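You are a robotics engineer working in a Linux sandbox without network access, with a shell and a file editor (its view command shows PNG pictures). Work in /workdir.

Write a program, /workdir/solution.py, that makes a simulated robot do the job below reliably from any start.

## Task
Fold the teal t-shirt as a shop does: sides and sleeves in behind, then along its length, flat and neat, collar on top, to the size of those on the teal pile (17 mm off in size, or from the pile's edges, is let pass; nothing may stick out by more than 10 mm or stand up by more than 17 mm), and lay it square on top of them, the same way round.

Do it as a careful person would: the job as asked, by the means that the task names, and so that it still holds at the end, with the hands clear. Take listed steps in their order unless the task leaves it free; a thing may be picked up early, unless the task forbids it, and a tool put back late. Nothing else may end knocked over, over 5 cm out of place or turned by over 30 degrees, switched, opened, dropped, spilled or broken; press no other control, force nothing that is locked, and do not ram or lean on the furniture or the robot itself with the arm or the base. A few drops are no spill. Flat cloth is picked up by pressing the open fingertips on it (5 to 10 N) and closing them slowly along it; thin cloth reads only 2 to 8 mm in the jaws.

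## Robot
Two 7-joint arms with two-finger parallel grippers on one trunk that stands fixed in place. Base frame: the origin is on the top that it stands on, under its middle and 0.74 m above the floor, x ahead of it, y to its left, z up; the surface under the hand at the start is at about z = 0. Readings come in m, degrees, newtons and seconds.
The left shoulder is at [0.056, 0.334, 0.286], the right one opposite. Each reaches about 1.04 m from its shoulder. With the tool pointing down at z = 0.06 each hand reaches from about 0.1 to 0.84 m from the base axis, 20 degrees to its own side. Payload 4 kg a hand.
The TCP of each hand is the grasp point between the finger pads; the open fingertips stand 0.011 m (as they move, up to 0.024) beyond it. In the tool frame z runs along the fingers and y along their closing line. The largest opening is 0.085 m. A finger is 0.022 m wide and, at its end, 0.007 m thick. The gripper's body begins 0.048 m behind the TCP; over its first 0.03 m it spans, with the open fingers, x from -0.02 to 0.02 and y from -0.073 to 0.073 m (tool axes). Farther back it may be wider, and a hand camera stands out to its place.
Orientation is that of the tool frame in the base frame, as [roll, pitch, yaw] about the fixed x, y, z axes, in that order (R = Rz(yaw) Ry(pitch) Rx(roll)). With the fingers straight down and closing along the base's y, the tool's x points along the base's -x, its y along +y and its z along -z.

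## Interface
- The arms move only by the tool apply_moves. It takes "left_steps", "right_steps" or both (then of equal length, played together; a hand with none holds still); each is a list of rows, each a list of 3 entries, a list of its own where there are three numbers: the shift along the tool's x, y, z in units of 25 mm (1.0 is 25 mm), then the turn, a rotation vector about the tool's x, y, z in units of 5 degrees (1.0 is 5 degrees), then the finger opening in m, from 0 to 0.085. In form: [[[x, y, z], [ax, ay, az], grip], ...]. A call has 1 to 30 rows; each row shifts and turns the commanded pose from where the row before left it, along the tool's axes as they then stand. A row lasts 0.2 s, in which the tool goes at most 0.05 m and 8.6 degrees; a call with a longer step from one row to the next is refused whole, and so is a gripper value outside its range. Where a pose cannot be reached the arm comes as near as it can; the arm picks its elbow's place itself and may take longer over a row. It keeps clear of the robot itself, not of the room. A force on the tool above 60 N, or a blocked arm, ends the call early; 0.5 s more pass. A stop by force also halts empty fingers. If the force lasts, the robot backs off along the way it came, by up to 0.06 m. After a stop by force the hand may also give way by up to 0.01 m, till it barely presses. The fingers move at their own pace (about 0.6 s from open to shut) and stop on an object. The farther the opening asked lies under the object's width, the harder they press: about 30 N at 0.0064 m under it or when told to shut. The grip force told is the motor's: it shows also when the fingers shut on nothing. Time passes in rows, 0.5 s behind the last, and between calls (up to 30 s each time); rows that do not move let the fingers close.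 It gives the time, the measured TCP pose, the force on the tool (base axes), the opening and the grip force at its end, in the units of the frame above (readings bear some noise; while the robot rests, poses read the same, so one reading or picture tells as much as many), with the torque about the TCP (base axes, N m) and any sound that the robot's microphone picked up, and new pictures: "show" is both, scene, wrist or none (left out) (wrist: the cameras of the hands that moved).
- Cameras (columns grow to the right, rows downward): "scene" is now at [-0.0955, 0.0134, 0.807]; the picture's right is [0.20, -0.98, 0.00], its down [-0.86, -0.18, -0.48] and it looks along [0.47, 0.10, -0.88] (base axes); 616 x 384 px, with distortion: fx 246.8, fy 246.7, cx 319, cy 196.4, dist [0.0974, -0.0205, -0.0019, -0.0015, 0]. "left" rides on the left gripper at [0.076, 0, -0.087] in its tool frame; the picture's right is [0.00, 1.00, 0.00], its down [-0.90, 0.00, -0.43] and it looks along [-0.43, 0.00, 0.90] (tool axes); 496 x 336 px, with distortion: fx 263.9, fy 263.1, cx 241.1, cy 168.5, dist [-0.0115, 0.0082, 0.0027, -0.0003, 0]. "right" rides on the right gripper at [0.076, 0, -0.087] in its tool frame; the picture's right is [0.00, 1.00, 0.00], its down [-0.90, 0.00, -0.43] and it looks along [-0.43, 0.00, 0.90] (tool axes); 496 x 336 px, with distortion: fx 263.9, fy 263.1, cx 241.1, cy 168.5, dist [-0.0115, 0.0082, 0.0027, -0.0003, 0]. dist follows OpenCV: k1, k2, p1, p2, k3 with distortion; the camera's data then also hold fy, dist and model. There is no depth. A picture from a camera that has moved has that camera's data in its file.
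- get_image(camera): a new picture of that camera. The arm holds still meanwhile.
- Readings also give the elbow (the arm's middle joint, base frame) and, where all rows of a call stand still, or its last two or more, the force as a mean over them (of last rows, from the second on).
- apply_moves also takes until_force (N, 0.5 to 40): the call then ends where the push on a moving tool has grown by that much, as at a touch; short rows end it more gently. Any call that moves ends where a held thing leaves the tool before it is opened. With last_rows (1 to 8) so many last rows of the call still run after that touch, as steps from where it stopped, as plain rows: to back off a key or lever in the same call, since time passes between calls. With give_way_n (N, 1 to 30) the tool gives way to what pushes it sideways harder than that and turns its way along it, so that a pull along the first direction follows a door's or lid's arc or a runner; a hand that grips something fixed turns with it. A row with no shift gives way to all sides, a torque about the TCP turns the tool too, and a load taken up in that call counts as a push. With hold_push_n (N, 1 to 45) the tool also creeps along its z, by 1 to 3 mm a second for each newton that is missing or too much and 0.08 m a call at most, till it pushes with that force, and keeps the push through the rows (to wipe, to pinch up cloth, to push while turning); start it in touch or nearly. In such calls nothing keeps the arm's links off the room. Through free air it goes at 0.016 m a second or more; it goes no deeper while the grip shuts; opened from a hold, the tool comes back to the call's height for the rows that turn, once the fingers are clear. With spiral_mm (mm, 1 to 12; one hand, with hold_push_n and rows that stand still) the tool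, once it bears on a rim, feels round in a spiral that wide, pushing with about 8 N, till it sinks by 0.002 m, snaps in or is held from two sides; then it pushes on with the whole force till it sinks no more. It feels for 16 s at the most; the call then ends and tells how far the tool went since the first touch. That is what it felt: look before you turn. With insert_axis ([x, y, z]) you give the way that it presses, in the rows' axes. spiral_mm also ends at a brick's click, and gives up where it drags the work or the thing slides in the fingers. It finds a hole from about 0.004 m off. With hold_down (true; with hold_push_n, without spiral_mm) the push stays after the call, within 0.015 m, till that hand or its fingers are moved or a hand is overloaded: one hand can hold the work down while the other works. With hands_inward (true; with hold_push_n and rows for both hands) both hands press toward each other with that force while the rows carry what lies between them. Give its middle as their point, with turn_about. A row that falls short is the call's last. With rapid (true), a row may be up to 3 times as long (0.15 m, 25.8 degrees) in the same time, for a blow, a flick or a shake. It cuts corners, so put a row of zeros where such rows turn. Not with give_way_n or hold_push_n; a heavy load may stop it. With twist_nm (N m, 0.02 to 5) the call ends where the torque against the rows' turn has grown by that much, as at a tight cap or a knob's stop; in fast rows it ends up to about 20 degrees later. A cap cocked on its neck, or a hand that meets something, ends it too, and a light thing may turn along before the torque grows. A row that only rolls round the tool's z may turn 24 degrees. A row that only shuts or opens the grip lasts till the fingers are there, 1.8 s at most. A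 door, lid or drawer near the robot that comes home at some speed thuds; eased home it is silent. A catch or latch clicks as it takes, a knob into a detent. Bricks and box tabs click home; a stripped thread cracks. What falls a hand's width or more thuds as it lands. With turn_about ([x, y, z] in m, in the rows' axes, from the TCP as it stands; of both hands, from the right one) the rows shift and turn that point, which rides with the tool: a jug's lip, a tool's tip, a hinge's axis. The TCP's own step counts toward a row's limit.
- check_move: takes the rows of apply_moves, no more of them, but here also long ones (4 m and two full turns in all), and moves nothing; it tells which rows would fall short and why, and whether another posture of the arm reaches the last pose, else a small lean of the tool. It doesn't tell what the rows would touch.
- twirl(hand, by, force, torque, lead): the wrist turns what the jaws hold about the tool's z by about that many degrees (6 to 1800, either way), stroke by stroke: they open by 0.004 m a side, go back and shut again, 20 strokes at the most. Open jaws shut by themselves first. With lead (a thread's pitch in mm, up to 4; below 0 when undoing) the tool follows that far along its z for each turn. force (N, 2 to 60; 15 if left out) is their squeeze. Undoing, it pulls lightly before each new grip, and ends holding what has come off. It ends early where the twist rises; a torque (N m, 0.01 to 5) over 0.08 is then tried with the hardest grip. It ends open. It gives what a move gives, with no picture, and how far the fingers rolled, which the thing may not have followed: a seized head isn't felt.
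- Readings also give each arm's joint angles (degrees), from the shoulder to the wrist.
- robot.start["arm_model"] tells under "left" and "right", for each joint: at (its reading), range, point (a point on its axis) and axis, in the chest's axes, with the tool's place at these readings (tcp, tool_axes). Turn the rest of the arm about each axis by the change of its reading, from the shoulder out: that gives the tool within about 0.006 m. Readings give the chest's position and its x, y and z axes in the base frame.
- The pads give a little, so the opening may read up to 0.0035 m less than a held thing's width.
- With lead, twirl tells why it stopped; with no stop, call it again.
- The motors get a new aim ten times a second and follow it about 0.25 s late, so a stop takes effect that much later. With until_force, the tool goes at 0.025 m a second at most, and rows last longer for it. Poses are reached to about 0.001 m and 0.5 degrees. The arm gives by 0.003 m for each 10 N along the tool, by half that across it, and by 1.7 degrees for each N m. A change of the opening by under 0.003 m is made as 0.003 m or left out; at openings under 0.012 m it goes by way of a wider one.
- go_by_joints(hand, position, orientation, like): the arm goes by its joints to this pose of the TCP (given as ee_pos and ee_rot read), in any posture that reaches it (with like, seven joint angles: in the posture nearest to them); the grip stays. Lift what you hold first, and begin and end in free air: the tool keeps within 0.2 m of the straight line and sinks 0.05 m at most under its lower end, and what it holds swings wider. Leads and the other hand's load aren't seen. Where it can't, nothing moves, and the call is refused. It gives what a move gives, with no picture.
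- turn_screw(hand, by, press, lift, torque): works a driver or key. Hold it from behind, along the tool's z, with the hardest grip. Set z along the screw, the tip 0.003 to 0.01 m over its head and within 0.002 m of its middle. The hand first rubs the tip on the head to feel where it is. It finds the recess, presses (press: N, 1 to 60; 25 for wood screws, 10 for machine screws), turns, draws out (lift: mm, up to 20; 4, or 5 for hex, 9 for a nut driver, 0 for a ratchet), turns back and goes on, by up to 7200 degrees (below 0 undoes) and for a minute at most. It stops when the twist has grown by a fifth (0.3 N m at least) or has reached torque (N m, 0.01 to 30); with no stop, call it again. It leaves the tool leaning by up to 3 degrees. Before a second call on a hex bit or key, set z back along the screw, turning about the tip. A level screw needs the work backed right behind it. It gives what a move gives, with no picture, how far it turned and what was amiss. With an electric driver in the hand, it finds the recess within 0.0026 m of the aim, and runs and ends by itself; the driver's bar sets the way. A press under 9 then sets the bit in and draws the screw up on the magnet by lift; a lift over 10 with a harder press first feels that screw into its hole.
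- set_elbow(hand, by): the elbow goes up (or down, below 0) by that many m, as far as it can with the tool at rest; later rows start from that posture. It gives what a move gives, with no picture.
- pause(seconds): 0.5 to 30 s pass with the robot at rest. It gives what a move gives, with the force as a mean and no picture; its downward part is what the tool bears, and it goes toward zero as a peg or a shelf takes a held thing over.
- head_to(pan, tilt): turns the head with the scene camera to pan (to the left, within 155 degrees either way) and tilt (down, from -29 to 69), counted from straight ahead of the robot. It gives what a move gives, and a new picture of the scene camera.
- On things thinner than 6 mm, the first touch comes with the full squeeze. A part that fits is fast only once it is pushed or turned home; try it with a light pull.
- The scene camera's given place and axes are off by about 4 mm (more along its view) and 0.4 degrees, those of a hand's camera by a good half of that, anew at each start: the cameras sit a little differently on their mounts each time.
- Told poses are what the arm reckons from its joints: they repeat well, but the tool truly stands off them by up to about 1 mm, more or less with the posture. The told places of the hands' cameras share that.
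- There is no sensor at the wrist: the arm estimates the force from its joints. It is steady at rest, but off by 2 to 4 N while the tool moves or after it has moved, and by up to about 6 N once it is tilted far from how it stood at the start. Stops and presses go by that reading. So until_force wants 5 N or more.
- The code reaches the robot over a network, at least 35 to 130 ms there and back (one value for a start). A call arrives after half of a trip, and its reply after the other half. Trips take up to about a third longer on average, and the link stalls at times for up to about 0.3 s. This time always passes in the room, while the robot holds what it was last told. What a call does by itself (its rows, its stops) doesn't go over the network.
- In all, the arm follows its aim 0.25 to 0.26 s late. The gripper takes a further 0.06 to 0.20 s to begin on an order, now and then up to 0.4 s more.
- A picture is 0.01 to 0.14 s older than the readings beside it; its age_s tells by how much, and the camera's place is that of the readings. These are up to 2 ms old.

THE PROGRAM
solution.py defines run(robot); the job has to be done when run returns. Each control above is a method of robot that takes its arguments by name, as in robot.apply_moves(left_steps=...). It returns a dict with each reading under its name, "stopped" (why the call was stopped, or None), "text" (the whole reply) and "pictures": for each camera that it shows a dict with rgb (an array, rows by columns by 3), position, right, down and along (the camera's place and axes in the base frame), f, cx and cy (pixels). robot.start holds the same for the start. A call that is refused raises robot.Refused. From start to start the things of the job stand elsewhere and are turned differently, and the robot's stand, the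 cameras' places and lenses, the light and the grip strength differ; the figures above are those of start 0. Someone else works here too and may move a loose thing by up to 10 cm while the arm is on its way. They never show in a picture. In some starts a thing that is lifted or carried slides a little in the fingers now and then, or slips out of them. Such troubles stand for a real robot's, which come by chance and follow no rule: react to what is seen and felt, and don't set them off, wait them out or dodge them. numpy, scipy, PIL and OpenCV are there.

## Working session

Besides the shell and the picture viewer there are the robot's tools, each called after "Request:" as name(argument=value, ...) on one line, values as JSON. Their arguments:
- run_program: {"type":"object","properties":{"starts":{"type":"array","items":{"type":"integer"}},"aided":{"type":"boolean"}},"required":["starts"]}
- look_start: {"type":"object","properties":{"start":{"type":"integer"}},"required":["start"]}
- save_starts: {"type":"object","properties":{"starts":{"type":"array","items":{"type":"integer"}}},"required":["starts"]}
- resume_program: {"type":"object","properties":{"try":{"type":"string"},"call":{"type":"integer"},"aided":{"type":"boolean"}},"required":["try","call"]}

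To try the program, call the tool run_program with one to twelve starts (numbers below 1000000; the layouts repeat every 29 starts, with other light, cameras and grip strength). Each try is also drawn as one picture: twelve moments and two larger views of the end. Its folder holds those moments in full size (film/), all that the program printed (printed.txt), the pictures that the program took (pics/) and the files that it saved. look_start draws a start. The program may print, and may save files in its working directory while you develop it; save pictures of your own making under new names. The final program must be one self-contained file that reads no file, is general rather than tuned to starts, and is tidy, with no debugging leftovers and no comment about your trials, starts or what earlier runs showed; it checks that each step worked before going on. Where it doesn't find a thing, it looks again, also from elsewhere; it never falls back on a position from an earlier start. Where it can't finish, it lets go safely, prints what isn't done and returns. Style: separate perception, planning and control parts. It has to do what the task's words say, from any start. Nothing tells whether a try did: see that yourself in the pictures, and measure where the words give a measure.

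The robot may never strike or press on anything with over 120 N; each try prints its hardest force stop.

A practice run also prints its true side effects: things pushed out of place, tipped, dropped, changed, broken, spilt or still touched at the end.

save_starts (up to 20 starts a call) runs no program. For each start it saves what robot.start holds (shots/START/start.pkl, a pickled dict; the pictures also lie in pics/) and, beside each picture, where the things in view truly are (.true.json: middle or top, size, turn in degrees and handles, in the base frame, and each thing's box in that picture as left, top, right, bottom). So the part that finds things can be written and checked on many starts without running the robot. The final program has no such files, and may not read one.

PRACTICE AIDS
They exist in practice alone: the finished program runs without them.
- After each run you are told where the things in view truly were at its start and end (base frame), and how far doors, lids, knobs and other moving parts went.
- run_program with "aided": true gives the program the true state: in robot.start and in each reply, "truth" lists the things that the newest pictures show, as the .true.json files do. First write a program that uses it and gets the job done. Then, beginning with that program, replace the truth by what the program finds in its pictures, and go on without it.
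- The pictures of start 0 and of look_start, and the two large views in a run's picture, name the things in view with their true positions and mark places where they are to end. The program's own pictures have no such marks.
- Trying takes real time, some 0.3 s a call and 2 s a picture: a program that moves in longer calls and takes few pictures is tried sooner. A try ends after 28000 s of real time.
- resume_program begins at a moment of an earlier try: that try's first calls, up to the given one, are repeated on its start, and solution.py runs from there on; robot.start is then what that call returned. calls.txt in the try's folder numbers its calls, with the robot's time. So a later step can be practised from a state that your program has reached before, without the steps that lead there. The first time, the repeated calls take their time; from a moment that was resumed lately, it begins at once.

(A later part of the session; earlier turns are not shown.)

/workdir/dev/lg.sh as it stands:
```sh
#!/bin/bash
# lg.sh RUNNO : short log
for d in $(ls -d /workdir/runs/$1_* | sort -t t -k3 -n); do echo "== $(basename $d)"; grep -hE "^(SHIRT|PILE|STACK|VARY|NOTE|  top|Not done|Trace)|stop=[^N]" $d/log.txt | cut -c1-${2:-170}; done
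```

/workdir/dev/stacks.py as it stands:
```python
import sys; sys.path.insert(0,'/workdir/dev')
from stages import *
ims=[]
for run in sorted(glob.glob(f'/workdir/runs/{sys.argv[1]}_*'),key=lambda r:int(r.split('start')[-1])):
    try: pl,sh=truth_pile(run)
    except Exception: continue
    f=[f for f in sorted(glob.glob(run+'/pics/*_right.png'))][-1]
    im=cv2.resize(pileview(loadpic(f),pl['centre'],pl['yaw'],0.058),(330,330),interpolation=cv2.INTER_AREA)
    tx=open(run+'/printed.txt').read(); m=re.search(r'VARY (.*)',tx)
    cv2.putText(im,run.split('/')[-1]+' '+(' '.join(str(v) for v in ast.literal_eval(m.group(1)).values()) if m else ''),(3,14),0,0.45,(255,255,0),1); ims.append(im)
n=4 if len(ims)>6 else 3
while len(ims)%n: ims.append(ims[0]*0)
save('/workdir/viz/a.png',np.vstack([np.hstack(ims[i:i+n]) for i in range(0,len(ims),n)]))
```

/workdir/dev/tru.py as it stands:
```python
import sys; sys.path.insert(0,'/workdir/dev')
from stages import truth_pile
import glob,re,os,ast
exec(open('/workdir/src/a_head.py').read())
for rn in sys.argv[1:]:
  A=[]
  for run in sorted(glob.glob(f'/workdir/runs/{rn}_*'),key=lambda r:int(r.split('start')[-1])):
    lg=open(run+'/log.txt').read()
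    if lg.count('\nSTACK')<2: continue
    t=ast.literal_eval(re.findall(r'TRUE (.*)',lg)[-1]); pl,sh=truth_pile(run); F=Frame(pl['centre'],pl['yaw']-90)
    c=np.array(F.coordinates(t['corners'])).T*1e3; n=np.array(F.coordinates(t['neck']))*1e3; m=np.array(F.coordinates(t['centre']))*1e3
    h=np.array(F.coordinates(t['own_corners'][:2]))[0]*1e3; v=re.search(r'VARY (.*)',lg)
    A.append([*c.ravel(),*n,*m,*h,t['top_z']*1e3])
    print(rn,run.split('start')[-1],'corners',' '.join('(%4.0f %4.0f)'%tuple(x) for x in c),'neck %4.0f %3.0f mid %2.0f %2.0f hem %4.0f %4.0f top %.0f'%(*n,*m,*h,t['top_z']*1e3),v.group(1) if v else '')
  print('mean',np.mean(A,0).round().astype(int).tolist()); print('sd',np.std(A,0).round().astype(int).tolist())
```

Request:
run_program(starts=[114,94,96,115,97,99,87,91], aided=true)

```text
start 114: the program ran to its end; ended at 233 s after 106 calls; force stops 0; side effects: none; picture: runs/033_start114/film.png
truly, at the start (base frame, m): teal t-shirt middle [0.276, 0.031, 0.002], its own corners (two of the hem, then the upper outer ends) [[0.509, -0.134, 0.002], [0.506, 0.199, 0.002], [0.159, 0.282, 0.003], [0.163, -0.222, 0.003]], the middle of its top edge [0.073, 0.03, 0.002], 100% lying open; dye lot cards box middle [0.465, 0.435, 0.03], turned -90.0 degrees; purple shade leaf middle [0.286, 0.545, 0.016], turned -91.0 degrees; folded teal t-shirt middle [0.285, -0.354, 0.031], turned 93.0 degrees; folded teal t-shirt middle [0.274, -0.359, 0.01], turned 91.0 degrees; orange shade leaf middle [0.212, 0.545, 0.016], turned -89.0 degrees
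truly, at the end (base frame, m): teal t-shirt middle [0.293, -0.355, 0.053], its own corners (two of the hem, then the upper outer ends) [[0.209, -0.387, 0.046], [0.209, -0.345, 0.049], [0.238, -0.384, 0.051], [0.245, -0.291, 0.056]], the middle of its top edge [0.177, -0.372, 0.044], 27% lying open; dye lot cards box middle [0.465, 0.435, 0.03], turned -90.0 degrees; folded teal t-shirt middle [0.286, -0.353, 0.031], turned 93.0 degrees; folded teal t-shirt middle [0.274, -0.359, 0.01], turned 91.0 degrees; purple shade leaf middle [0.286, 0.545, 0.016], turned -91.0 degrees; orange shade leaf middle [0.212, 0.545, 0.016], turned -89.0 degrees; leaf rest middle [0.175, 0.545, 0.007], turned -90.0 degrees
STACK s -116..112 t -95..87 disc 0 -9 dh 1.8 | disc [289, -361] hd 5.3 col -117 len 228 L 96 96 92 82 R 82 81 77 67
  top 83 corners [(104, -74), (100, 68), (-112, 70), (-109, -88)]
STACK s -115..117 t -92..87 disc 3 -6 dh 1.5 | disc [292, -358] hd 5.0 col -117 len 229 L 93 93 89 77 R 84 84 80 73
  top 72 corners [(108, -77), (104, 71), (-111, 75), (-107, -88)]
The shirt lies folded on the pile.

start 94: the program ran to its end; ended at 254 s after 114 calls; force stops 0; side effects: none; picture: runs/033_start94/film.png
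truly, at the start (base frame, m): teal t-shirt middle [0.342, 0.092, 0.002], its own corners (two of the hem, then the upper outer ends) [[0.589, -0.05, 0.002], [0.555, 0.282, 0.002], [0.202, 0.331, 0.003], [0.254, -0.17, 0.003]], the middle of its top edge [0.14, 0.071, 0.002], 100% lying open; dye lot cards box middle [0.515, 0.485, 0.03], turned -90.0 degrees; purple shade leaf middle [0.336, 0.595, 0.016], turned -91.0 degrees; leaflet middle [0.509, 0.83, 0.133], turned -90.0 degrees; orange shade leaf middle [0.262, 0.595, 0.016], turned -89.0 degrees; folded teal t-shirt middle [0.296, -0.301, 0.031], turned 95.0 degrees; leaf rest middle [0.225, 0.595, 0.007], turned -90.0 degrees; folded teal t-shirt middle [0.284, -0.309, 0.01], turned 93.0 degrees; blue shade leaf middle [0.188, 0.595, 0.016], turned -93.0 degrees
truly, at the end (base frame, m): teal t-shirt middle [0.294, -0.296, 0.053], its own corners (two of the hem, then the upper outer ends) [[0.192, -0.376, 0.05], [0.204, -0.274, 0.047], [0.283, -0.313, 0.056], [0.249, -0.252, 0.067]], the middle of its top edge [0.18, -0.312, 0.042], 27% lying open; dye lot cards box middle [0.515, 0.485, 0.03], turned -90.0 degrees; folded teal t-shirt middle [0.296, -0.301, 0.031], turned 95.0 degrees; folded teal t-shirt middle [0.284, -0.309, 0.01], turned 93.0 degrees; purple shade leaf middle [0.336, 0.595, 0.016], turned -91.0 degrees; orange shade leaf middle [0.262, 0.595, 0.016], turned -89.0 degrees; leaf rest middle [0.225, 0.595, 0.007], turned -90.0 degrees; blue shade leaf middle [0.188, 0.595, 0.016], turned -93.0 degrees
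STACK s -120..111 t -95..97 disc -3 4 dh -0.1 | disc [291, -301] hd 5.2 col -117 len 229 L 91 89 84 73 R 98 95 89 74
  top 81 corners [(89, -79), (92, 87), (-105, 91), (-105, -88)]
STACK s -119..112 t -91..100 disc -1 8 dh -0.8 | disc [293, -297] hd 4.4 col -118 len 229 L 90 89 83 70 R 99 97 90 77
  top 69 corners [(93, -78), (96, 90), (-108, 98), (-104, -83)]
STACK s -119..112 t -91..94 disc -1 7 dh 1.0 | disc [293, -298] hd 6.3 col -119 len 229 L 84 87 83 70 R 96 95 91 78
  top 75 corners [(93, -78), (96, 90), (-109, 93), (-104, -83)]
The shirt lies folded on the pile.

start 96: the program ran to its end; ended at 243 s after 106 calls; force stops 0; side effects: none; picture: runs/033_start96/film.png
truly, at the start (base frame, m): teal t-shirt middle [0.412, -0.117, 0.002], its own corners (two of the hem, then the upper outer ends) [[0.639, -0.289, 0.002], [0.648, 0.043, 0.002], [0.304, 0.138, 0.003], [0.291, -0.366, 0.003]], the middle of its top edge [0.209, -0.112, 0.002], 100% lying open; folded teal t-shirt middle [0.57, -0.489, 0.031], turned 94.0 degrees; folded teal t-shirt middle [0.558, -0.496, 0.01], turned 92.0 degrees; dye lot cards box middle [0.615, 0.285, 0.03], turned -90.0 degrees; purple shade leaf middle [0.436, 0.395, 0.016], turned -91.0 degrees
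truly, at the end (base frame, m): teal t-shirt middle [0.577, -0.492, 0.053], its own corners (two of the hem, then the upper outer ends) [[0.491, -0.521, 0.049], [0.486, -0.465, 0.05], [0.527, -0.535, 0.059], [0.523, -0.434, 0.057]], the middle of its top edge [0.463, -0.521, 0.043], 27% lying open; purple shade leaf middle [0.436, 0.395, 0.016], turned -91.0 degrees; orange shade leaf middle [0.362, 0.395, 0.016], turned -89.0 degrees; leaf rest middle [0.325, 0.395, 0.007], turned -90.0 degrees; blue shade leaf middle [0.288, 0.395, 0.016], turned -93.0 degrees; folded teal t-shirt middle [0.571, -0.489, 0.031], turned 94.0 degrees; dye lot cards box middle [0.615, 0.285, 0.03], turned -90.0 degrees; folded teal t-shirt middle [0.558, -0.496, 0.01], turned 92.0 degrees; yellow shade leaf middle [0.214, 0.395, 0.016], turned -88.0 degrees; back cover middle [0.41, 0.63, 0.036], turned -90.0 degrees; leaflet middle [0.609, 0.63, 0.133], turned -90.0 degrees; cover rest middle [0.41, 0.63, 0.007], turned -90.0 degrees; binding jig middle [0.305, 0.63, 0.032], turned -90.0 degrees
STACK s -117..109 t -101..90 disc 5 -14 dh 2.2 | disc [580, -500] hd 6.6 col -121 len 224 L 107 101 97 82 R 84 81 75 65
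  top 83 corners [(103, -74), (88, 71), (-106, 82), (-105, -93)]
STACK s -118..116 t -100..89 disc 6 -14 dh 2.0 | disc [581, -500] hd 6.3 col -123 len 231 L 104 103 96 85 R 83 82 77 67
  top 73 corners [(108, -76), (99, 71), (-105, 82), (-106, -94)]
The shirt lies folded on the pile.

start 115: the program ran to its end; ended at 237 s after 106 calls; force stops 0; side effects: none; picture: runs/033_start115/film.png
truly, at the start (base frame, m): teal t-shirt middle [0.403, -0.05, 0.002], its own corners (two of the hem, then the upper outer ends) [[0.623, -0.231, 0.002], [0.645, 0.101, 0.002], [0.305, 0.21, 0.003], [0.272, -0.294, 0.003]], the middle of its top edge [0.2, -0.036, 0.002], 100% lying open; folded teal t-shirt middle [0.564, -0.399, 0.031], turned 85.0 degrees; folded teal t-shirt middle [0.554, -0.398, 0.01], turned 82.0 degrees
truly, at the end (base frame, m): teal t-shirt middle [0.565, -0.404, 0.054], its own corners (two of the hem, then the upper outer ends) [[0.475, -0.408, 0.05], [0.486, -0.367, 0.048], [0.515, -0.421, 0.051], [0.525, -0.347, 0.062]], the middle of its top edge [0.449, -0.421, 0.046], 26% lying open; purple shade leaf middle [0.436, 0.445, 0.016], turned -91.0 degrees; orange shade leaf middle [0.362, 0.445, 0.016], turned -89.0 degrees; leaf rest middle [0.325, 0.445, 0.007], turned -90.0 degrees; blue shade leaf middle [0.288, 0.445, 0.016], turned -93.0 degrees; folded teal t-shirt middle [0.565, -0.4, 0.031], turned 85.0 degrees; dye lot cards box middle [0.615, 0.335, 0.03], turned -90.0 degrees; folded teal t-shirt middle [0.554, -0.398, 0.01], turned 82.0 degrees; yellow shade leaf middle [0.214, 0.445, 0.016], turned -88.0 degrees; back cover middle [0.41, 0.68, 0.036], turned -90.0 degrees; leaflet middle [0.609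, 0.68, 0.133], turned -90.0 degrees; cover rest middle [0.41, 0.68, 0.007], turned -90.0 degrees; binding jig middle [0.305, 0.68, 0.032], turned -90.0 degrees
STACK s -116..111 t -99..86 disc -2 -18 dh 2.4 | disc [560, -416] hd -2.3 col -116 len 228 L 105 105 100 87 R 78 77 73 63
  top 83 corners [(85, 79), (-104, 69), (-101, -98), (98, -81)]
STACK s -120..111 t -97..86 disc 1 -14 dh 1.7 | disc [563, -413] hd -3.0 col -119 len 228 L 101 101 97 85 R 80 77 75 70
  top 74 corners [(105, -83), (91, 81), (-110, 68), (-101, -100)]
The shirt lies folded on the pile.

start 97: the program ran to its end; ended at 262 s after 116 calls; force stops 0; side effects: none; picture: runs/033_start97/film.png
truly, at the start (base frame, m): teal t-shirt middle [0.364, -0.059, 0.002], its own corners (two of the hem, then the upper outer ends) [[0.603, -0.214, 0.002], [0.587, 0.119, 0.002], [0.237, 0.187, 0.003], [0.262, -0.317, 0.003]], the middle of its top edge [0.161, -0.07, 0.002], 100% lying open; folded teal t-shirt middle [0.465, -0.428, 0.031], turned 109.0 degrees; folded teal t-shirt middle [0.457, -0.438, 0.01], turned 106.0 degrees; dye lot cards box middle [0.565, 0.335, 0.03], turned -90.0 degrees
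truly, at the end (base frame, m): teal t-shirt middle [0.471, -0.425, 0.053], its own corners (two of the hem, then the upper outer ends) [[0.396, -0.517, 0.05], [0.384, -0.42, 0.053], [0.442, -0.418, 0.056], [0.41, -0.403, 0.064]], the middle of its top edge [0.367, -0.467, 0.043], 28% lying open; purple shade leaf middle [0.386, 0.445, 0.016], turned -91.0 degrees; dye lot cards box middle [0.565, 0.335, 0.03], turned -90.0 degrees; orange shade leaf middle [0.312, 0.445, 0.016], turned -89.0 degrees; folded teal t-shirt middle [0.466, -0.428, 0.031], turned 108.0 degrees; leaf rest middle [0.275, 0.445, 0.007], turned -90.0 degrees; blue shade leaf middle [0.238, 0.445, 0.016], turned -93.0 degrees; folded teal t-shirt middle [0.457, -0.438, 0.01], turned 106.0 degrees; yellow shade leaf middle [0.164, 0.445, 0.016], turned -88.0 degrees; leaflet middle [0.559, 0.68, 0.133], turned -90.0 degrees; back cover middle [0.36, 0.68, 0.036], turned -90.0 degrees; cover rest middle [0.36, 0.68, 0.007], turned -90.0 degrees
STACK s -115..112 t -104..97 disc 2 2 dh 2.3 | disc [468, -428] hd 21.3 col -117 len 225 L 97 92 88 75 R 102 101 96 76
  top 80 corners [(94, -83), (96, 89), (-106, 77), (-101, -89)]
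STACK s -118..115 t -103..96 disc 10 0 dh 2.7 | disc [476, -427] hd 21.7 col -125 len 228 L 98 96 92 82 R 99 98 94 78
  top 70 corners [(107, -73), (100, 94), (-102, 87), (-92, -97)]
STACK s -118..115 t -100..95 disc 9 0 dh 1.6 | disc [475, -427] hd 20.7 col -125 len 228 L 97 95 92 83 R 96 98 94 77
  top 73 corners [(107, -73), (100, 94), (-102, 87), (-98, -85)]
The shirt lies folded on the pile.

start 99: the program ran to its end; ended at 284 s after 127 calls; force stops 0; side effects: none; picture: runs/033_start99/film.png
truly, at the start (base frame, m): teal t-shirt middle [0.39, 0.003, 0.002], its own corners (two of the hem, then the upper outer ends) [[0.629, -0.153, 0.002], [0.613, 0.18, 0.002], [0.263, 0.249, 0.003], [0.287, -0.255, 0.003]], the middle of its top edge [0.187, -0.007, 0.002], 100% lying open; dye lot cards box middle [0.615, 0.385, 0.03], turned -90.0 degrees; purple shade leaf middle [0.436, 0.495, 0.016], turned -91.0 degrees; folded teal t-shirt middle [0.409, -0.375, 0.031], turned 100.0 degrees; orange shade leaf middle [0.362, 0.495, 0.016], turned -89.0 degrees; folded teal t-shirt middle [0.398, -0.387, 0.01], turned 98.0 degrees; leaf rest middle [0.325, 0.495, 0.007], turned -90.0 degrees; blue shade leaf middle [0.288, 0.495, 0.016], turned -93.0 degrees
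truly, at the end (base frame, m): teal t-shirt middle [0.433, -0.373, 0.053], its own corners (two of the hem, then the upper outer ends) [[0.345, -0.458, 0.052], [0.345, -0.353, 0.052], [0.382, -0.363, 0.057], [0.36, -0.369, 0.053]], the middle of its top edge [0.32, -0.382, 0.043], 28% lying open; folded teal t-shirt middle [0.41, -0.373, 0.031], turned 100.0 degrees; folded teal t-shirt middle [0.398, -0.386, 0.01], turned 98.0 degrees; purple shade leaf middle [0.436, 0.495, 0.016], turned -91.0 degrees; orange shade leaf middle [0.362, 0.495, 0.016], turned -89.0 degrees; dye lot cards box middle [0.615, 0.385, 0.03], turned -90.0 degrees; leaf rest middle [0.325, 0.495, 0.007], turned -90.0 degrees; blue shade leaf middle [0.288, 0.495, 0.016], turned -93.0 degrees; yellow shade leaf middle [0.214, 0.495, 0.016], turned -88.0 degrees
STACK s -103..120 t -106..100 disc 19 5 dh 0.8 | disc [433, -367] hd 11.6 col -122 len 222 L 96 90 82 72 R 109 104 95 78
  top 85 corners [(114, -76), (115, 77), (-83, 101), (-85, -102)]
STACK s -101..129 t -109..101 disc 27 2 dh -0.1 | disc [440, -369] hd 10.7 col -126 len 226 L 98 92 84 78 R 111 107 97 77
  top 71 corners [(114, -83), (125, 75), (-80, 105), (-81, -101)]
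STACK s -102..130 t -97..93 disc 28 5 dh -0.9 | disc [441, -366] hd 9.9 col -128 len 228 L 87 88 83 78 R 101 97 97 79
  top 78 corners [(114, -82), (128, 76), (-81, 95), (-82, -93)]
LET GO
Not done (an edge lies 18 mm off the pile's): square it with the pile

start 87: the program ran to its end; ended at 271 s after 120 calls; force stops 0; side effects: none; picture: runs/033_start87/film.png
truly, at the start (base frame, m): teal t-shirt middle [0.376, 0.048, 0.002], its own corners (two of the hem, then the upper outer ends) [[0.608, -0.117, 0.002], [0.607, 0.216, 0.002], [0.26, 0.299, 0.003], [0.262, -0.205, 0.003]], the middle of its top edge [0.173, 0.047, 0.002], 100% lying open; dye lot cards box middle [0.615, 0.435, 0.03], turned -90.0 degrees; folded teal t-shirt middle [0.528, -0.328, 0.031], turned 85.0 degrees; folded teal t-shirt middle [0.518, -0.327, 0.01], turned 83.0 degrees; purple shade leaf middle [0.436, 0.545, 0.016], turned -91.0 degrees; orange shade leaf middle [0.362, 0.545, 0.016], turned -89.0 degrees; leaf rest middle [0.325, 0.545, 0.007], turned -90.0 degrees; blue shade leaf middle [0.288, 0.545, 0.016], turned -93.0 degrees
truly, at the end (base frame, m): teal t-shirt middle [0.533, -0.33, 0.053], its own corners (two of the hem, then the upper outer ends) [[0.413, -0.354, 0.053], [0.438, -0.256, 0.056], [0.498, -0.326, 0.057], [0.503, -0.273, 0.056]], the middle of its top edge [0.426, -0.347, 0.059], 27% lying open; folded teal t-shirt middle [0.531, -0.324, 0.031], turned 84.0 degrees; dye lot cards box middle [0.615, 0.435, 0.03], turned -90.0 degrees; purple shade leaf middle [0.436, 0.545, 0.016], turned -91.0 degrees; folded teal t-shirt middle [0.519, -0.325, 0.01], turned 82.0 degrees; orange shade leaf middle [0.362,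 0.545, 0.016], turned -89.0 degrees; leaf rest middle [0.325, 0.545, 0.007], turned -90.0 degrees; blue shade leaf middle [0.288, 0.545, 0.016], turned -93.0 degrees; yellow shade leaf middle [0.214, 0.545, 0.016], turned -88.0 degrees
STACK s -117..114 t -106..92 disc 11 -23 dh 0.4 | disc [537, -350] hd -4.1 col -129 len 229 L 116 109 107 93 R 79 80 76 65
  top 75 corners [(99, -91), (95, 74), (-96, 83), (-113, -88)]
STACK s -117..113 t -106..92 disc 17 -25 dh 0.1 | disc [543, -352] hd -4.4 col -134 len 229 L 116 111 109 95 R 74 81 76 65
  top 70 corners [(100, 76), (-94, 83), (-108, -89), (99, -95)]
STACK s -116..115 t -95..100 disc 18 -20 dh -3.8 | disc [544, -348] hd -8.3 col -132 len 227 L 114 110 109 91 R 74 71 70 64
  top 75 corners [(106, 76), (-89, 93), (-105, -79), (97, -94)]
The shirt lies folded on the pile.

start 91: the program ran to its end; ended at 262 s after 114 calls; force stops 0; side effects: none; picture: runs/033_start91/film.png
truly, at the start (base frame, m): teal t-shirt middle [0.405, 0.04, 0.002], its own corners (two of the hem, then the upper outer ends) [[0.646, -0.113, 0.002], [0.626, 0.219, 0.002], [0.276, 0.285, 0.003], [0.305, -0.219, 0.003]], the middle of its top edge [0.202, 0.028, 0.002], 100% lying open; dye lot cards box middle [0.615, 0.435, 0.03], turned -90.0 degrees; folded teal t-shirt middle [0.517, -0.342, 0.031], turned 98.0 degrees; folded teal t-shirt middle [0.506, -0.353, 0.01], turned 96.0 degrees; purple shade leaf middle [0.436, 0.545, 0.016], turned -91.0 degrees; orange shade leaf middle [0.362, 0.545, 0.016], turned -89.0 degrees; leaf rest middle [0.325, 0.545, 0.007], turned -90.0 degrees; blue shade leaf middle [0.288, 0.545, 0.016], turned -93.0 degrees; yellow shade leaf middle [0.214, 0.545, 0.016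], turned -88.0 degrees
truly, at the end (base frame, m): teal t-shirt middle [0.52, -0.343, 0.054], its own corners (two of the hem, then the upper outer ends) [[0.429, -0.429, 0.046], [0.414, -0.322, 0.046], [0.491, -0.354, 0.057], [0.469, -0.305, 0.063]], the middle of its top edge [0.411, -0.355, 0.043], 27% lying open; folded teal t-shirt middle [0.518, -0.342, 0.031], turned 98.0 degrees; dye lot cards box middle [0.615, 0.435, 0.03], turned -90.0 degrees; purple shade leaf middle [0.436, 0.545, 0.016], turned -91.0 degrees; folded teal t-shirt middle [0.506, -0.353, 0.01], turned 96.0 degrees; orange shade leaf middle [0.362, 0.545, 0.016], turned -89.0 degrees; leaf rest middle [0.325, 0.545, 0.007], turned -90.0 degrees; blue shade leaf middle [0.288, 0.545, 0.016], turned -93.0 degrees; yellow shade leaf middle [0.214, 0.545, 0.016], turned -88.0 degrees
STACK s -118..113 t -109..88 disc 1 -0 dh 3.5 | disc [518, -343] hd 12.2 col -120 len 230 L 92 89 81 73 R 104 100 93 76
  top 83 corners [(97, -75), (95, 82), (-107, 84), (-95, -100)]
STACK s -116..113 t -103..93 disc 6 5 dh 1.5 | disc [522, -338] hd 10.1 col -123 len 229 L 90 87 82 72 R 105 102 97 78
  top 72 corners [(95, -82), (101, 86), (-104, 91), (-96, -93)]
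STACK s -115..113 t -97..93 disc 6 5 dh 0.1 | disc [522, -337] hd 8.8 col -121 len 227 L 88 87 82 71 R 101 99 96 75
  top 73 corners [(95, -82), (101, 86), (-103, 90), (-96, -89)]
The shirt lies folded on the pile.
```

```bash
cd /workdir && dev/lg.sh 033 150 | grep -vE "^  top|contra|stop=|^STACK"; python3 dev/stacks.py 033; python3 dev/prof.py 033; python3 dev/tru.py 033
```

```text
== 033_start87
PILE [ 0.5262 -0.3263  0.    ] -4.5 0.233 x 0.194 top 0.035
PILE [ 0.5277 -0.3265  0.    ] -4.5 0.230 x 0.191 top 0.041
SHIRT disc [294, 52] hd -0.2 col -138 len 449 L 135 nan nan nan 167 166 167 R 138 nan nan nan 166 166 165 top 0.009 corners [-167, 165, 247, -256]
SHIRT disc [291, 56] hd 0.2 col -132 len 446 L 97 97 94 91 91 91 93 R 138 nan nan nan 167 168 168 top 0.021 corners [-170, 32, -52, -254]
NOTE overhang 10
SHIRT disc [285, 54] hd -2.8 col -130 len 450 L 92 96 97 100 103 104 106 R 77 77 74 69 71 73 73 top 0.024 corners [-5, 39, 9, 73]
NOTE overhang 1
PILE [ 0.5278 -0.3262  0.    ] -4.5 0.230 x 0.191 top 0.041
NOTE locate 0.85 [0.294 0.048 0.   ] -2.8
NOTE locate 0.88 [0.293 0.058 0.   ] -2.8
NOTE locate 0.97 [ 0.536 -0.331  0.   ] -4.5
NOTE locate 0.96 [ 0.536 -0.327  0.   ] -4.5
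== 033_start91
PILE [ 0.515  -0.3432  0.    ] 8.6 0.231 x 0.193 top 0.035
PILE [ 0.5169 -0.3438  0.    ] 8.7 0.228 x 0.190 top 0.040
SHIRT disc [325, 35] hd 3.2 col -138 len 446 L 143 nan nan nan 165 164 165 R 123 nan nan 166 166 165 165 top 0.008 corners [-165, 167, 252, -252]
SHIRT disc [322, 43] hd 3.7 col -132 len 444 L 86 86 84 84 82 81 89 R 142 nan nan 166 166 166 165 top 0.023 corners [-166, 25, -65, -250]
NOTE overhang 0
SHIRT disc [318, 41] hd 1.9 col -131 len 441 L 79 82 85 87 89 91 89 R 96 93 87 83 84 86 93 top 0.027 corners [-76, 22, -74, 57]
NOTE overhang 9
PILE [ 0.5169 -0.3433  0.    ] 8.7 0.228 x 0.190 top 0.040
NOTE locate 0.89 [0.324 0.043 0.   ] 1.9
NOTE locate 0.92 [0.324 0.047 0.   ] 1.9
NOTE locate 0.98 [ 0.524 -0.338  0.   ] 8.7
NOTE locate 0.98 [ 0.521 -0.341  0.   ] 8.7
== 033_start94
PILE [ 0.2931 -0.3048  0.    ] 5.2 0.229 x 0.191 top 0.035
PILE [ 0.295  -0.3047  0.    ] 5.4 0.225 x 0.187 top 0.041
SHIRT disc [264, 83] hd 5.7 col -136 len 441 L 146 nan nan nan 162 162 144 R 122 nan nan 164 164 164 146 top 0.008 corners [-164, 169, 253, -250]
SHIRT disc [264, 92] hd 11.3 col -133 len 442 L 91 87 80 72 70 72 71 R 136 nan nan 164 166 168 146 top 0.021 corners [-168, 9, -63, -246]
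NOTE overhang 5
SHIRT disc [257, 87] hd 6.9 col -124 len 435 L 80 82 83 80 81 81 79 R 91 89 85 87 86 90 90 top 0.024 corners [-36, 15, 8, 60]
NOTE overhang 12
PILE [ 0.2948 -0.3046  0.    ] 5.2 0.225 x 0.187 top 0.041
NOTE locate 0.89 [0.261 0.089 0.   ] 6.9
NOTE locate 0.92 [0.258 0.097 0.   ] 6.9
NOTE locate 0.97 [ 0.305 -0.302  0.   ] 5.2
NOTE locate 0.77 [ 0.292 -0.297  0.   ] 3.2
== 033_start96
PILE [ 0.5719 -0.487   0.    ] 4.3 0.234 x 0.194 top 0.035
PILE [ 0.5732 -0.4864  0.    ] 4.3 0.228 x 0.191 top 0.042
SHIRT disc [334, -110] hd -1.6 col -137 len 449 L 140 nan nan 166 166 166 166 R 151 nan nan 167 167 166 167 top 0.008 corners [-170, 162, 247, -256]
SHIRT disc [333, -106] hd -0.4 col -134 len 447 L 96 94 90 86 86 87 87 R 147 nan nan 169 171 171 173 top 0.022 corners [-176, 22, -59, -254]
NOTE overhang 10
SHIRT disc [324, -110] hd -3.0 col -123 len 444 L 90 88 90 92 92 93 91 R 82 79 73 74 77 76 77 top 0.026 corners [-11, 19, -62, 64]
NOTE overhang 4
PILE [ 0.5733 -0.4866  0.    ] 4.4 0.229 x 0.191 top 0.042
NOTE locate 0.85 [ 0.328 -0.119  0.   ] -3.0
NOTE locate 0.85 [ 0.332 -0.111  0.   ] -3.0
NOTE locate 0.97 [ 0.572 -0.493  0.   ] 4.4
NOTE locate 0.97 [ 0.58 -0.49  0.  ] 4.4
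== 033_start97
PILE [ 0.464  -0.4318  0.    ] 18.7 0.231 x 0.194 top 0.035
PILE [ 0.4664 -0.4307  0.    ] 18.9 0.229 x 0.191 top 0.041
SHIRT disc [284, -65] hd 3.0 col -136 len 447 L 152 nan nan 166 166 166 166 R 132 nan nan 166 166 166 166 top 0.008 corners [-165, 167, 254, -250]
SHIRT disc [279, -59] hd 3.7 col -129 len 443 L 88 87 85 83 86 84 84 R 151 nan nan 166 166 166 166 top 0.024 corners [-165, 43, -62, -248]
NOTE overhang 1
SHIRT disc [272, -62] hd 1.7 col -122 len 443 L 81 86 87 89 90 92 91 R 95 93 89 88 90 90 92 top 0.023 corners [-33, 36, 22, 53]
NOTE overhang 9
PILE [ 0.4665 -0.4302  0.    ] 19.1 0.229 x 0.191 top 0.041
NOTE locate 0.88 [ 0.276 -0.066  0.   ] 1.7
NOTE locate 0.91 [ 0.273 -0.052  0.   ] 1.7
NOTE locate 0.98 [ 0.472 -0.433  0.   ] 19.1
NOTE locate 0.97 [ 0.469 -0.427  0.   ] 21.1
== 033_start99
PILE [ 0.4122 -0.3761  0.    ] 10.6 0.228 x 0.191 top 0.035
PILE [ 0.4145 -0.3756  0.    ] 10.8 0.225 x 0.187 top 0.041
SHIRT disc [316, -2] hd 2.7 col -134 len 440 L 149 nan nan 163 163 163 144 R 124 nan nan 164 164 164 145 top 0.008 corners [-166, 167, 252, -251]
SHIRT disc [314, 8] hd 4.6 col -131 len 438 L 87 85 82 79 80 80 80 R 145 nan nan 165 165 166 144 top 0.025 corners [-167, 37, -68, -248]
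NOTE overhang 2
SHIRT disc [306, 4] hd 2.2 col -124 len 437 L 77 82 85 86 89 91 83 R 94 91 85 82 84 85 86 top 0.024 corners [-32, 34, 26, 55]
NOTE overhang 11
PILE [ 0.4145 -0.3758  0.    ] 10.8 0.225 x 0.188 top 0.041
NOTE locate 0.83 [0.302 0.004 0.   ] 2.2
NOTE locate 0.88 [0.306 0.008 0.   ] 2.2
NOTE locate 0.98 [ 0.413 -0.376  0.   ] 10.8
NOTE locate 0.97 [ 0.413 -0.376  0.   ] 10.8
== 033_start114
PILE [ 0.286  -0.3519  0.    ] 3.5 0.230 x 0.192 top 0.035
PILE [ 0.2883 -0.3518  0.    ] 3.4 0.227 x 0.189 top 0.040
SHIRT disc [201, 34] hd 0.4 col -138 len 446 L 142 nan nan 164 164 164 165 R 140 nan nan 165 164 165 165 top 0.008 corners [-170, 162, 248, -255]
SHIRT disc [196, 39] hd 1.7 col -130 len 443 L 94 92 88 84 86 87 92 R 146 nan nan 166 168 170 158 top 0.021 corners [-177, 34, -51, -252]
NOTE overhang 8
SHIRT disc [193, 32] hd -0.8 col -124 len 438 L 85 84 86 86 87 87 86 R 77 75 70 73 73 74 75 top 0.026 corners [-5, 19, -66, 66]
NOTE overhang 0
PILE [ 0.2886 -0.3521  0.    ] 3.5 0.228 x 0.190 top 0.040
NOTE locate 0.85 [0.197 0.024 0.   ] 1.2
NOTE locate 0.92 [0.197 0.034 0.   ] -0.8
NOTE locate 0.96 [ 0.289 -0.356  0.   ] 3.5
NOTE locate 0.55 [ 0.295 -0.354  0.   ] 3.5
== 033_start115
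PILE [ 0.5614 -0.3987  0.    ] -4.7 0.232 x 0.192 top 0.035
PILE [ 0.5634 -0.3985  0.    ] -4.8 0.228 x 0.189 top 0.041
SHIRT disc [322, -42] hd -3.9 col -136 len 445 L 133 nan nan 166 166 166 166 R 149 nan nan nan 165 165 165 top 0.008 corners [-168, 164, 249, -255]
SHIRT disc [320, -37] hd -2.3 col -131 len 443 L 99 96 91 86 85 86 90 R 144 nan nan 167 169 171 158 top 0.02 corners [-176, 44, -52, -252]
NOTE overhang 13
SHIRT disc [318, -39] hd -6.3 col -126 len 440 L 90 89 91 92 93 92 89 R 76 76 73 74 74 74 75 top 0.024 corners [-4, 27, -62, 63]
NOTE overhang 3
PILE [ 0.5629 -0.3985  0.    ] -4.7 0.228 x 0.189 top 0.041
NOTE locate 0.87 [ 0.325 -0.046  0.   ] -6.3
NOTE locate 0.90 [ 0.324 -0.033  0.   ] -6.3
NOTE locate 0.97 [ 0.567 -0.403  0.   ] -4.7
NOTE locate 0.97 [ 0.571 -0.399  0.   ] -2.7
033_start87    L 101 100  96  92  90  87  86 R  83  89  89  86  89  91  92 far 113 114 111 near 105 114 yaw -3.7 off   2 top 75 
033_start91    L  90  90  90  89  87  86  86 R  94  98  97  94  92  91  91 far 110 113 110 near 113 113 yaw  0.3 off  -3 top 73 
033_start94    L  85  88  90  89  87  86  86 R  94  94  92  89  86  87  87 far 106 110 108 near 118 118 yaw  1.1 off  -1 top 75 
033_start96    L  88  90  90  88  87  86  85 R  96  98  98  94  91  86  84 far 112 119 118 near 108 103 yaw  1.6 off  -2 top 73 
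033_start97    L  90  92  91  91  90  91  90 R  98 101 102 100  96  94  92 far 111 115 111 near 116 110 yaw  1.1 off  -3 top 73 
033_start99    L  81  90  89  91  90  86  85 R  81  96  98  94  91  93  93 far 134 133 128 near  89  94 yaw -0.5 off  -2 top 78 
033_start114   L  83  86  87  87  86  85  85 R  87  90  89  88  82  81  81 far 114 120 119 near 108 107 yaw  1.6 off  -0 top 72 
033_start115   L  83  85  86  85  84  83  84 R  96  96  94  90  88  86  84 far 107 109 110 near 112 109 yaw  2.2 off  -3 top 74 
mean [88, 90, 90, 89, 88, 86, 86, 91, 95, 95, 92, 90, 89, 88, 113, 117, 114, 109, 108, 0, -2]
sd   [5.9, 4.3, 2.9, 2.3, 2.0, 2.1, 1.8, 6.0, 3.9, 4.3, 4.1, 3.7, 4.0, 4.3, 8.4, 7.3, 6.3, 8.4, 6.9, 1.8, 1.8]
033 87 corners ( 105   79) ( -91   94) (-106  -78) (  98  -92) neck -100 -28 mid  5 -2 hem -112  -96 top 75 
033 91 corners (  96  -82) ( 100   86) (-105   88) ( -96  -92) neck -107   2 mid  3 -1 hem  -99  -99 top 73 
033 94 corners (  92  -81) (  95   87) (-112   89) (-106  -87) neck -117  -1 mid -2  5 hem -110  -89 top 75 
033 96 corners ( 112  -74) ( 102   74) (-102   84) (-103  -93) neck -109 -24 mid  7 -3 hem  -81  -82 top 73 
033 97 corners ( 108  -76) ( 101   92) (-102   85) ( -98  -88) neck -105  -5 mid  7  1 hem  -94  -74 top 73 
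033 99 corners ( 121  -82) ( 132   76) ( -78   93) ( -76  -96) neck  -89   9 mid 24 -2 hem  -77  -59 top 78 
033 114 corners ( 113  -75) ( 107   74) (-108   76) (-103  -88) neck -109 -12 mid  8 -1 hem  -78  -75 top 72 
033 115 corners ( 105  -82) (  90   82) (-112   68) (-102 -100) neck -113 -32 mid  1 -5 hem  -88  -80 top 74 
mean [107, -59, 80, 83, -103, 63, -73, -92, -106, -11, 7, -1, -92, -82, 74]
sd [9, 53, 65, 7, 10, 54, 65, 4, 8, 14, 7, 3, 13, 12, 2]
```

View /workdir/viz/a.png

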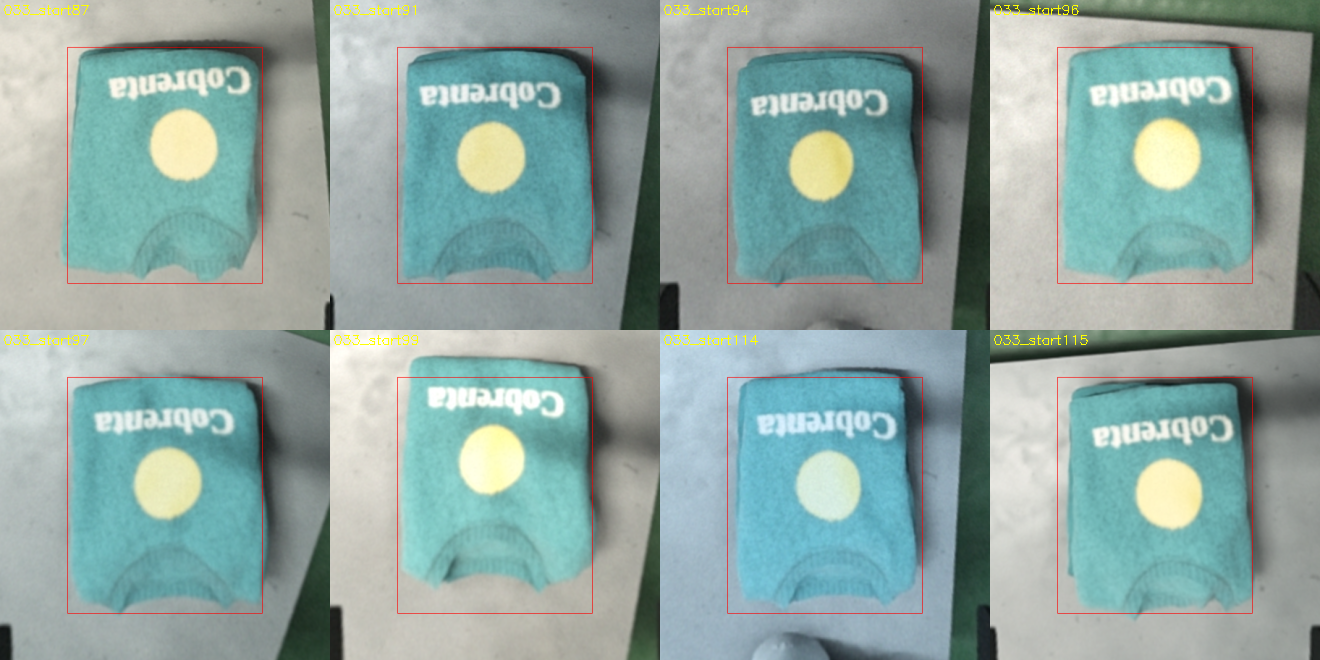

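```bash
cd /workdir && for s in 99 97; do grep -A3 -E "fold_onto_pile/(lift|lay)" runs/033_start$s/log.txt | grep -vE "^--|TRUE|NOTE|get_image" | cut -c1-150; echo; done; python3 - <<'EOF'
import glob,re
for d in sorted(glob.glob('/workdir/runs/029_*')+glob.glob('/workdir/runs/03[23]_*')):
    S=[l for l in open(d+'/log.txt') if l.startswith('SHIRT')]
    if len(S)!=3: continue
    c=eval(S[0].split('corners')[1]); e=-(c[0]+c[1])/2
    g=lambda l,k:[float(x) for x in re.search(k+r' ((?:[\dnan]+ ?)+)',l).group(1).split()]
    L1=g(S[1],' L'); L2=g(S[2],' L'); R2=g(S[2],' R'); c1=eval(S[1].split('corners')[1]); c2=eval(S[2].split('corners')[1])
    print('%-13s e %4.1f'%(d.split('/')[-1],e),'L1',*['%3.0f'%x for x in L1],'| W',*['%3.0f'%(a+b) for a,b in zip(L2,R2)],'| off',*['%3.0f'%((a-b)/2) for a,b in zip(L2,R2)][::3],c1[1],c2[0])
EOF
```

```text
#43 [237] t=111.6 apply_moves persist/fold_onto_pile/lift/follow stop=None
     l p=[0.4087, 0.051, 0.1142] F=[-0.2, -0.2, 1.1] gap=0.0851 j=[-34, 64, -72, 124, 63, 17, 16]
     r p=[0.4105, -0.0209, 0.1121] F=[-0.1, -0.9, 0.2] gap=0.0851 j=[22, 38, -30, 98, 24, 50, -150]
#46 [243] t=113.9 apply_moves persist/fold_onto_pile/lift/follow stop=None
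     l p=[0.4079, 0.056, 0.0253] F=[-2.5, -1.4, 2.1] gap=0.0604 j=[-22, 62, -45, 125, 77, -7, 10]
     r p=[0.4107, -0.0225, 0.0227] F=[1.4, -0.6, 5.1] gap=0.0604 j=[24, 47, -26, 102, 30, 38, -155]
#47 [338] t=124.1 apply_moves persist/fold_onto_pile/lift/pinch stop=None
     l p=[0.4076, 0.0526, 0.0279] F=[-2.1, 0.2, 11.7] gap=0.0084 j=[-22, 62, -44, 125, 76, -7, 9]
     r p=[0.4124, -0.0213, 0.0277] F=[0.6, -1.3, 8.7] gap=0.008 j=[25, 46, -25, 101, 30, 39, -154]
#48 [382] t=129.2 apply_moves persist/fold_onto_pile/lift/follow stop=None
     l p=[0.2592, -0.2901, 0.3063] F=[-0.9, 0.7, 0.3] gap=0.0076 j=[37, 30, -49, 95, 50, 24, -34]
     r p=[0.2721, -0.3712, 0.3085] F=[-1.2, -0.1, -0.4] gap=0.0076 j=[-25, -12, -10, 116, -2, 76, -63]
#51 [440] t=135.0 apply_moves persist/fold_onto_pile/lay/follow stop=None
     l p=[0.487, -0.3131, 0.0846] F=[-0.3, 0.2, 1.5] gap=0.0076 j=[17, 80, -69, 66, 46, 31, 8]
     r p=[0.5072, -0.3931, 0.0836] F=[-2.0, 0.6, -0.2] gap=0.0076 j=[-10, 48, -11, 82, 14, 71, -83]
#52 [453] t=137.4 apply_moves persist/fold_onto_pile/lay/follow stop=None
     l p=[0.5105, -0.3074, 0.2258] F=[-0.9, 0.4, -0.2] gap=0.0304 j=[21, 61, -63, 68, 53, 35, 0]
     r p=[0.5281, -0.3873, 0.2243] F=[-0.3, 0.2, -0.7] gap=0.0304 j=[-18, 27, -16, 88, 8, 66, -78]
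#53 [457] t=141.4 apply_moves persist/fold_onto_pile/follow stop=None

#43 [254] t=111.0 apply_moves persist/fold_onto_pile/lift/follow stop=None
     l p=[0.3812, -0.0126, 0.1141] F=[0.3, -2.1, 0.4] gap=0.0853 j=[-17, 52, -57, 126, 69, 0, 0]
     r p=[0.3825, -0.0949, 0.1123] F=[-0.7, 0.2, -0.3] gap=0.0853 j=[12, 32, -33, 112, 25, 44, -148]
#46 [261] t=113.1 apply_moves persist/fold_onto_pile/lift/follow stop=None
     l p=[0.3805, -0.0089, 0.025] F=[0.7, -1.6, 2.0] gap=0.0605 j=[0, 55, -28, 127, 60, -23, 14]
     r p=[0.3817, -0.0957, 0.0231] F=[0.2, -0.5, 3.1] gap=0.0605 j=[19, 41, -24, 115, 32, 30, -154]
#47 [370] t=123.0 apply_moves persist/fold_onto_pile/lift/pinch stop=None
     l p=[0.382, -0.0124, 0.0275] F=[1.4, -1.4, 13.9] gap=0.0083 j=[1, 55, -28, 127, 58, -25, 15]
     r p=[0.3827, -0.095, 0.0283] F=[0.4, -0.7, 7.9] gap=0.0079 j=[19, 41, -24, 115, 31, 30, -153]
#48 [421] t=128.3 apply_moves persist/fold_onto_pile/lift/follow stop=None
     l p=[0.2985, -0.3677, 0.3077] F=[-0.1, -0.9, -0.1] gap=0.0076 j=[45, 42, -50, 77, 60, 38, -42]
     r p=[0.3266, -0.4502, 0.3136] F=[1.9, 0.0, -0.5] gap=0.0072 j=[-34, -1, -10, 106, 0, 75, -45]
#51 [473] t=134.6 apply_moves persist/fold_onto_pile/lay/follow stop=None
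     l p=[0.5293, -0.3516, 0.0843] F=[0.4, -1.1, -3.8] gap=0.0076 j=[23, 81, -67, 56, 50, 30, -2]
     r p=[0.5634, -0.4367, 0.0837] F=[0.7, -0.9, -1.7] gap=0.0072 j=[-12, 54, -12, 67, 18, 78, -73]
#52 [486] t=137.0 apply_moves persist/fold_onto_pile/lay/follow stop=None
     l p=[0.5526, -0.3443, 0.2252] F=[1.1, -0.3, -0.2] gap=0.0295 j=[28, 64, -62, 55, 58, 39, -7]
     r p=[0.5834, -0.4287, 0.2237] F=[1.6, 1.2, -1.0] gap=0.0302 j=[-21, 36, -19, 74, 12, 72, -67]
#53 [489] t=141.9 apply_moves persist/fold_onto_pile/follow stop=None

029_start59   e  0.5 L1  81  80  76  72  74  75  79 | W 171 170 166 166 171 172 168 | off  -6   3   0 24 -31
029_start60   e  1.0 L1  83  78  78  79  79  80  79 | W 166 166 164 165 164 166 157 | off  -5   4   4 10 -16
029_start63   e  0.0 L1  84  83  79  76  76  77  78 | W 162 162 161 162 165 168 162 | off  -7   2  -1 11 -26
029_start64   e  4.0 L1  84  84  81  79  78  81  85 | W 162 161 159 156 163 167 166 | off  -2   5   3 18 -16
029_start66   e  0.0 L1  84  83  80  77  78  79  78 | W 167 167 164 165 171 172 164 | off  -6   2   2 28 -21
029_start68   e  0.0 L1  77  76  75  72  72  74  75 | W 176 175 172 169 171 171 158 | off -11  -2  -4 10 -31
029_start70   e -3.0 L1  85  81  76  73  74  75  78 | W 179 178 175 173 176 176 176 | off  -8  -2  -4 16 -33
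029_start71   e  0.0 L1  84  84  82  81  83  81  82 | W 165 165 164 165 169 172 166 | off  -4   2  -1 21 -28
029_start72   e  5.5 L1  86  85  82  79  76  81  83 | W 165 162 161 162 163 168 164 | off  -2   6   4 18 -26
029_start85   e  0.0 L1  87  86  84  81  81  83  84 | W 163 163 164 163 163 168 165 | off   2   0  -2 30 -23
032_start61   e  1.5 L1  88  87  86  82  84  86  84 | W 172 176 175 178 178 177 172 | off   4   6   4 24 -28
032_start69   e  0.0 L1  85  85  83  82  83  81  82 | W 169 171 172 172 175 178 174 | off  -2   3   1 27 -28
032_start82   e  2.0 L1  94  93  90  89  88  87  90 | W 168 169 166 165 168 171 161 | off   4  14  10 26 -2
032_start83   e  1.5 L1  88  86  84  84  84  85  85 | W 170 171 171 170 167 173 172 | off   5   6   4 25 -20
033_start114  e  4.0 L1  94  92  88  84  86  87  92 | W 162 159 156 159 160 161 161 | off   4   6   6 34 -5
033_start115  e  2.0 L1  99  96  91  86  85  86  90 | W 166 165 164 166 167 166 164 | off   7   9   7 44 -4
033_start87   e  1.0 L1  97  97  94  91  91  91  93 | W 169 173 171 169 174 177 179 | off   8  16  16 32 -5
033_start91   e -1.0 L1  86  86  84  84  82  81  89 | W 175 175 172 170 173 177 182 | off  -8   2  -2 25 -76
033_start94   e -2.5 L1  91  87  80  72  70  72  71 | W 171 171 168 167 167 171 169 | off  -6  -4  -6 9 -36
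033_start96   e  4.0 L1  96  94  90  86  86  87  87 | W 172 167 163 166 169 169 168 | off   4   9   7 22 -11
033_start97   e -1.0 L1  88  87  85  83  86  84  84 | W 176 179 176 177 180 182 183 | off  -7   0  -0 43 -33
033_start99   e -0.5 L1  87  85  82  79  80  80  80 | W 171 173 170 168 173 176 169 | off  -8   2  -2 37 -32
```

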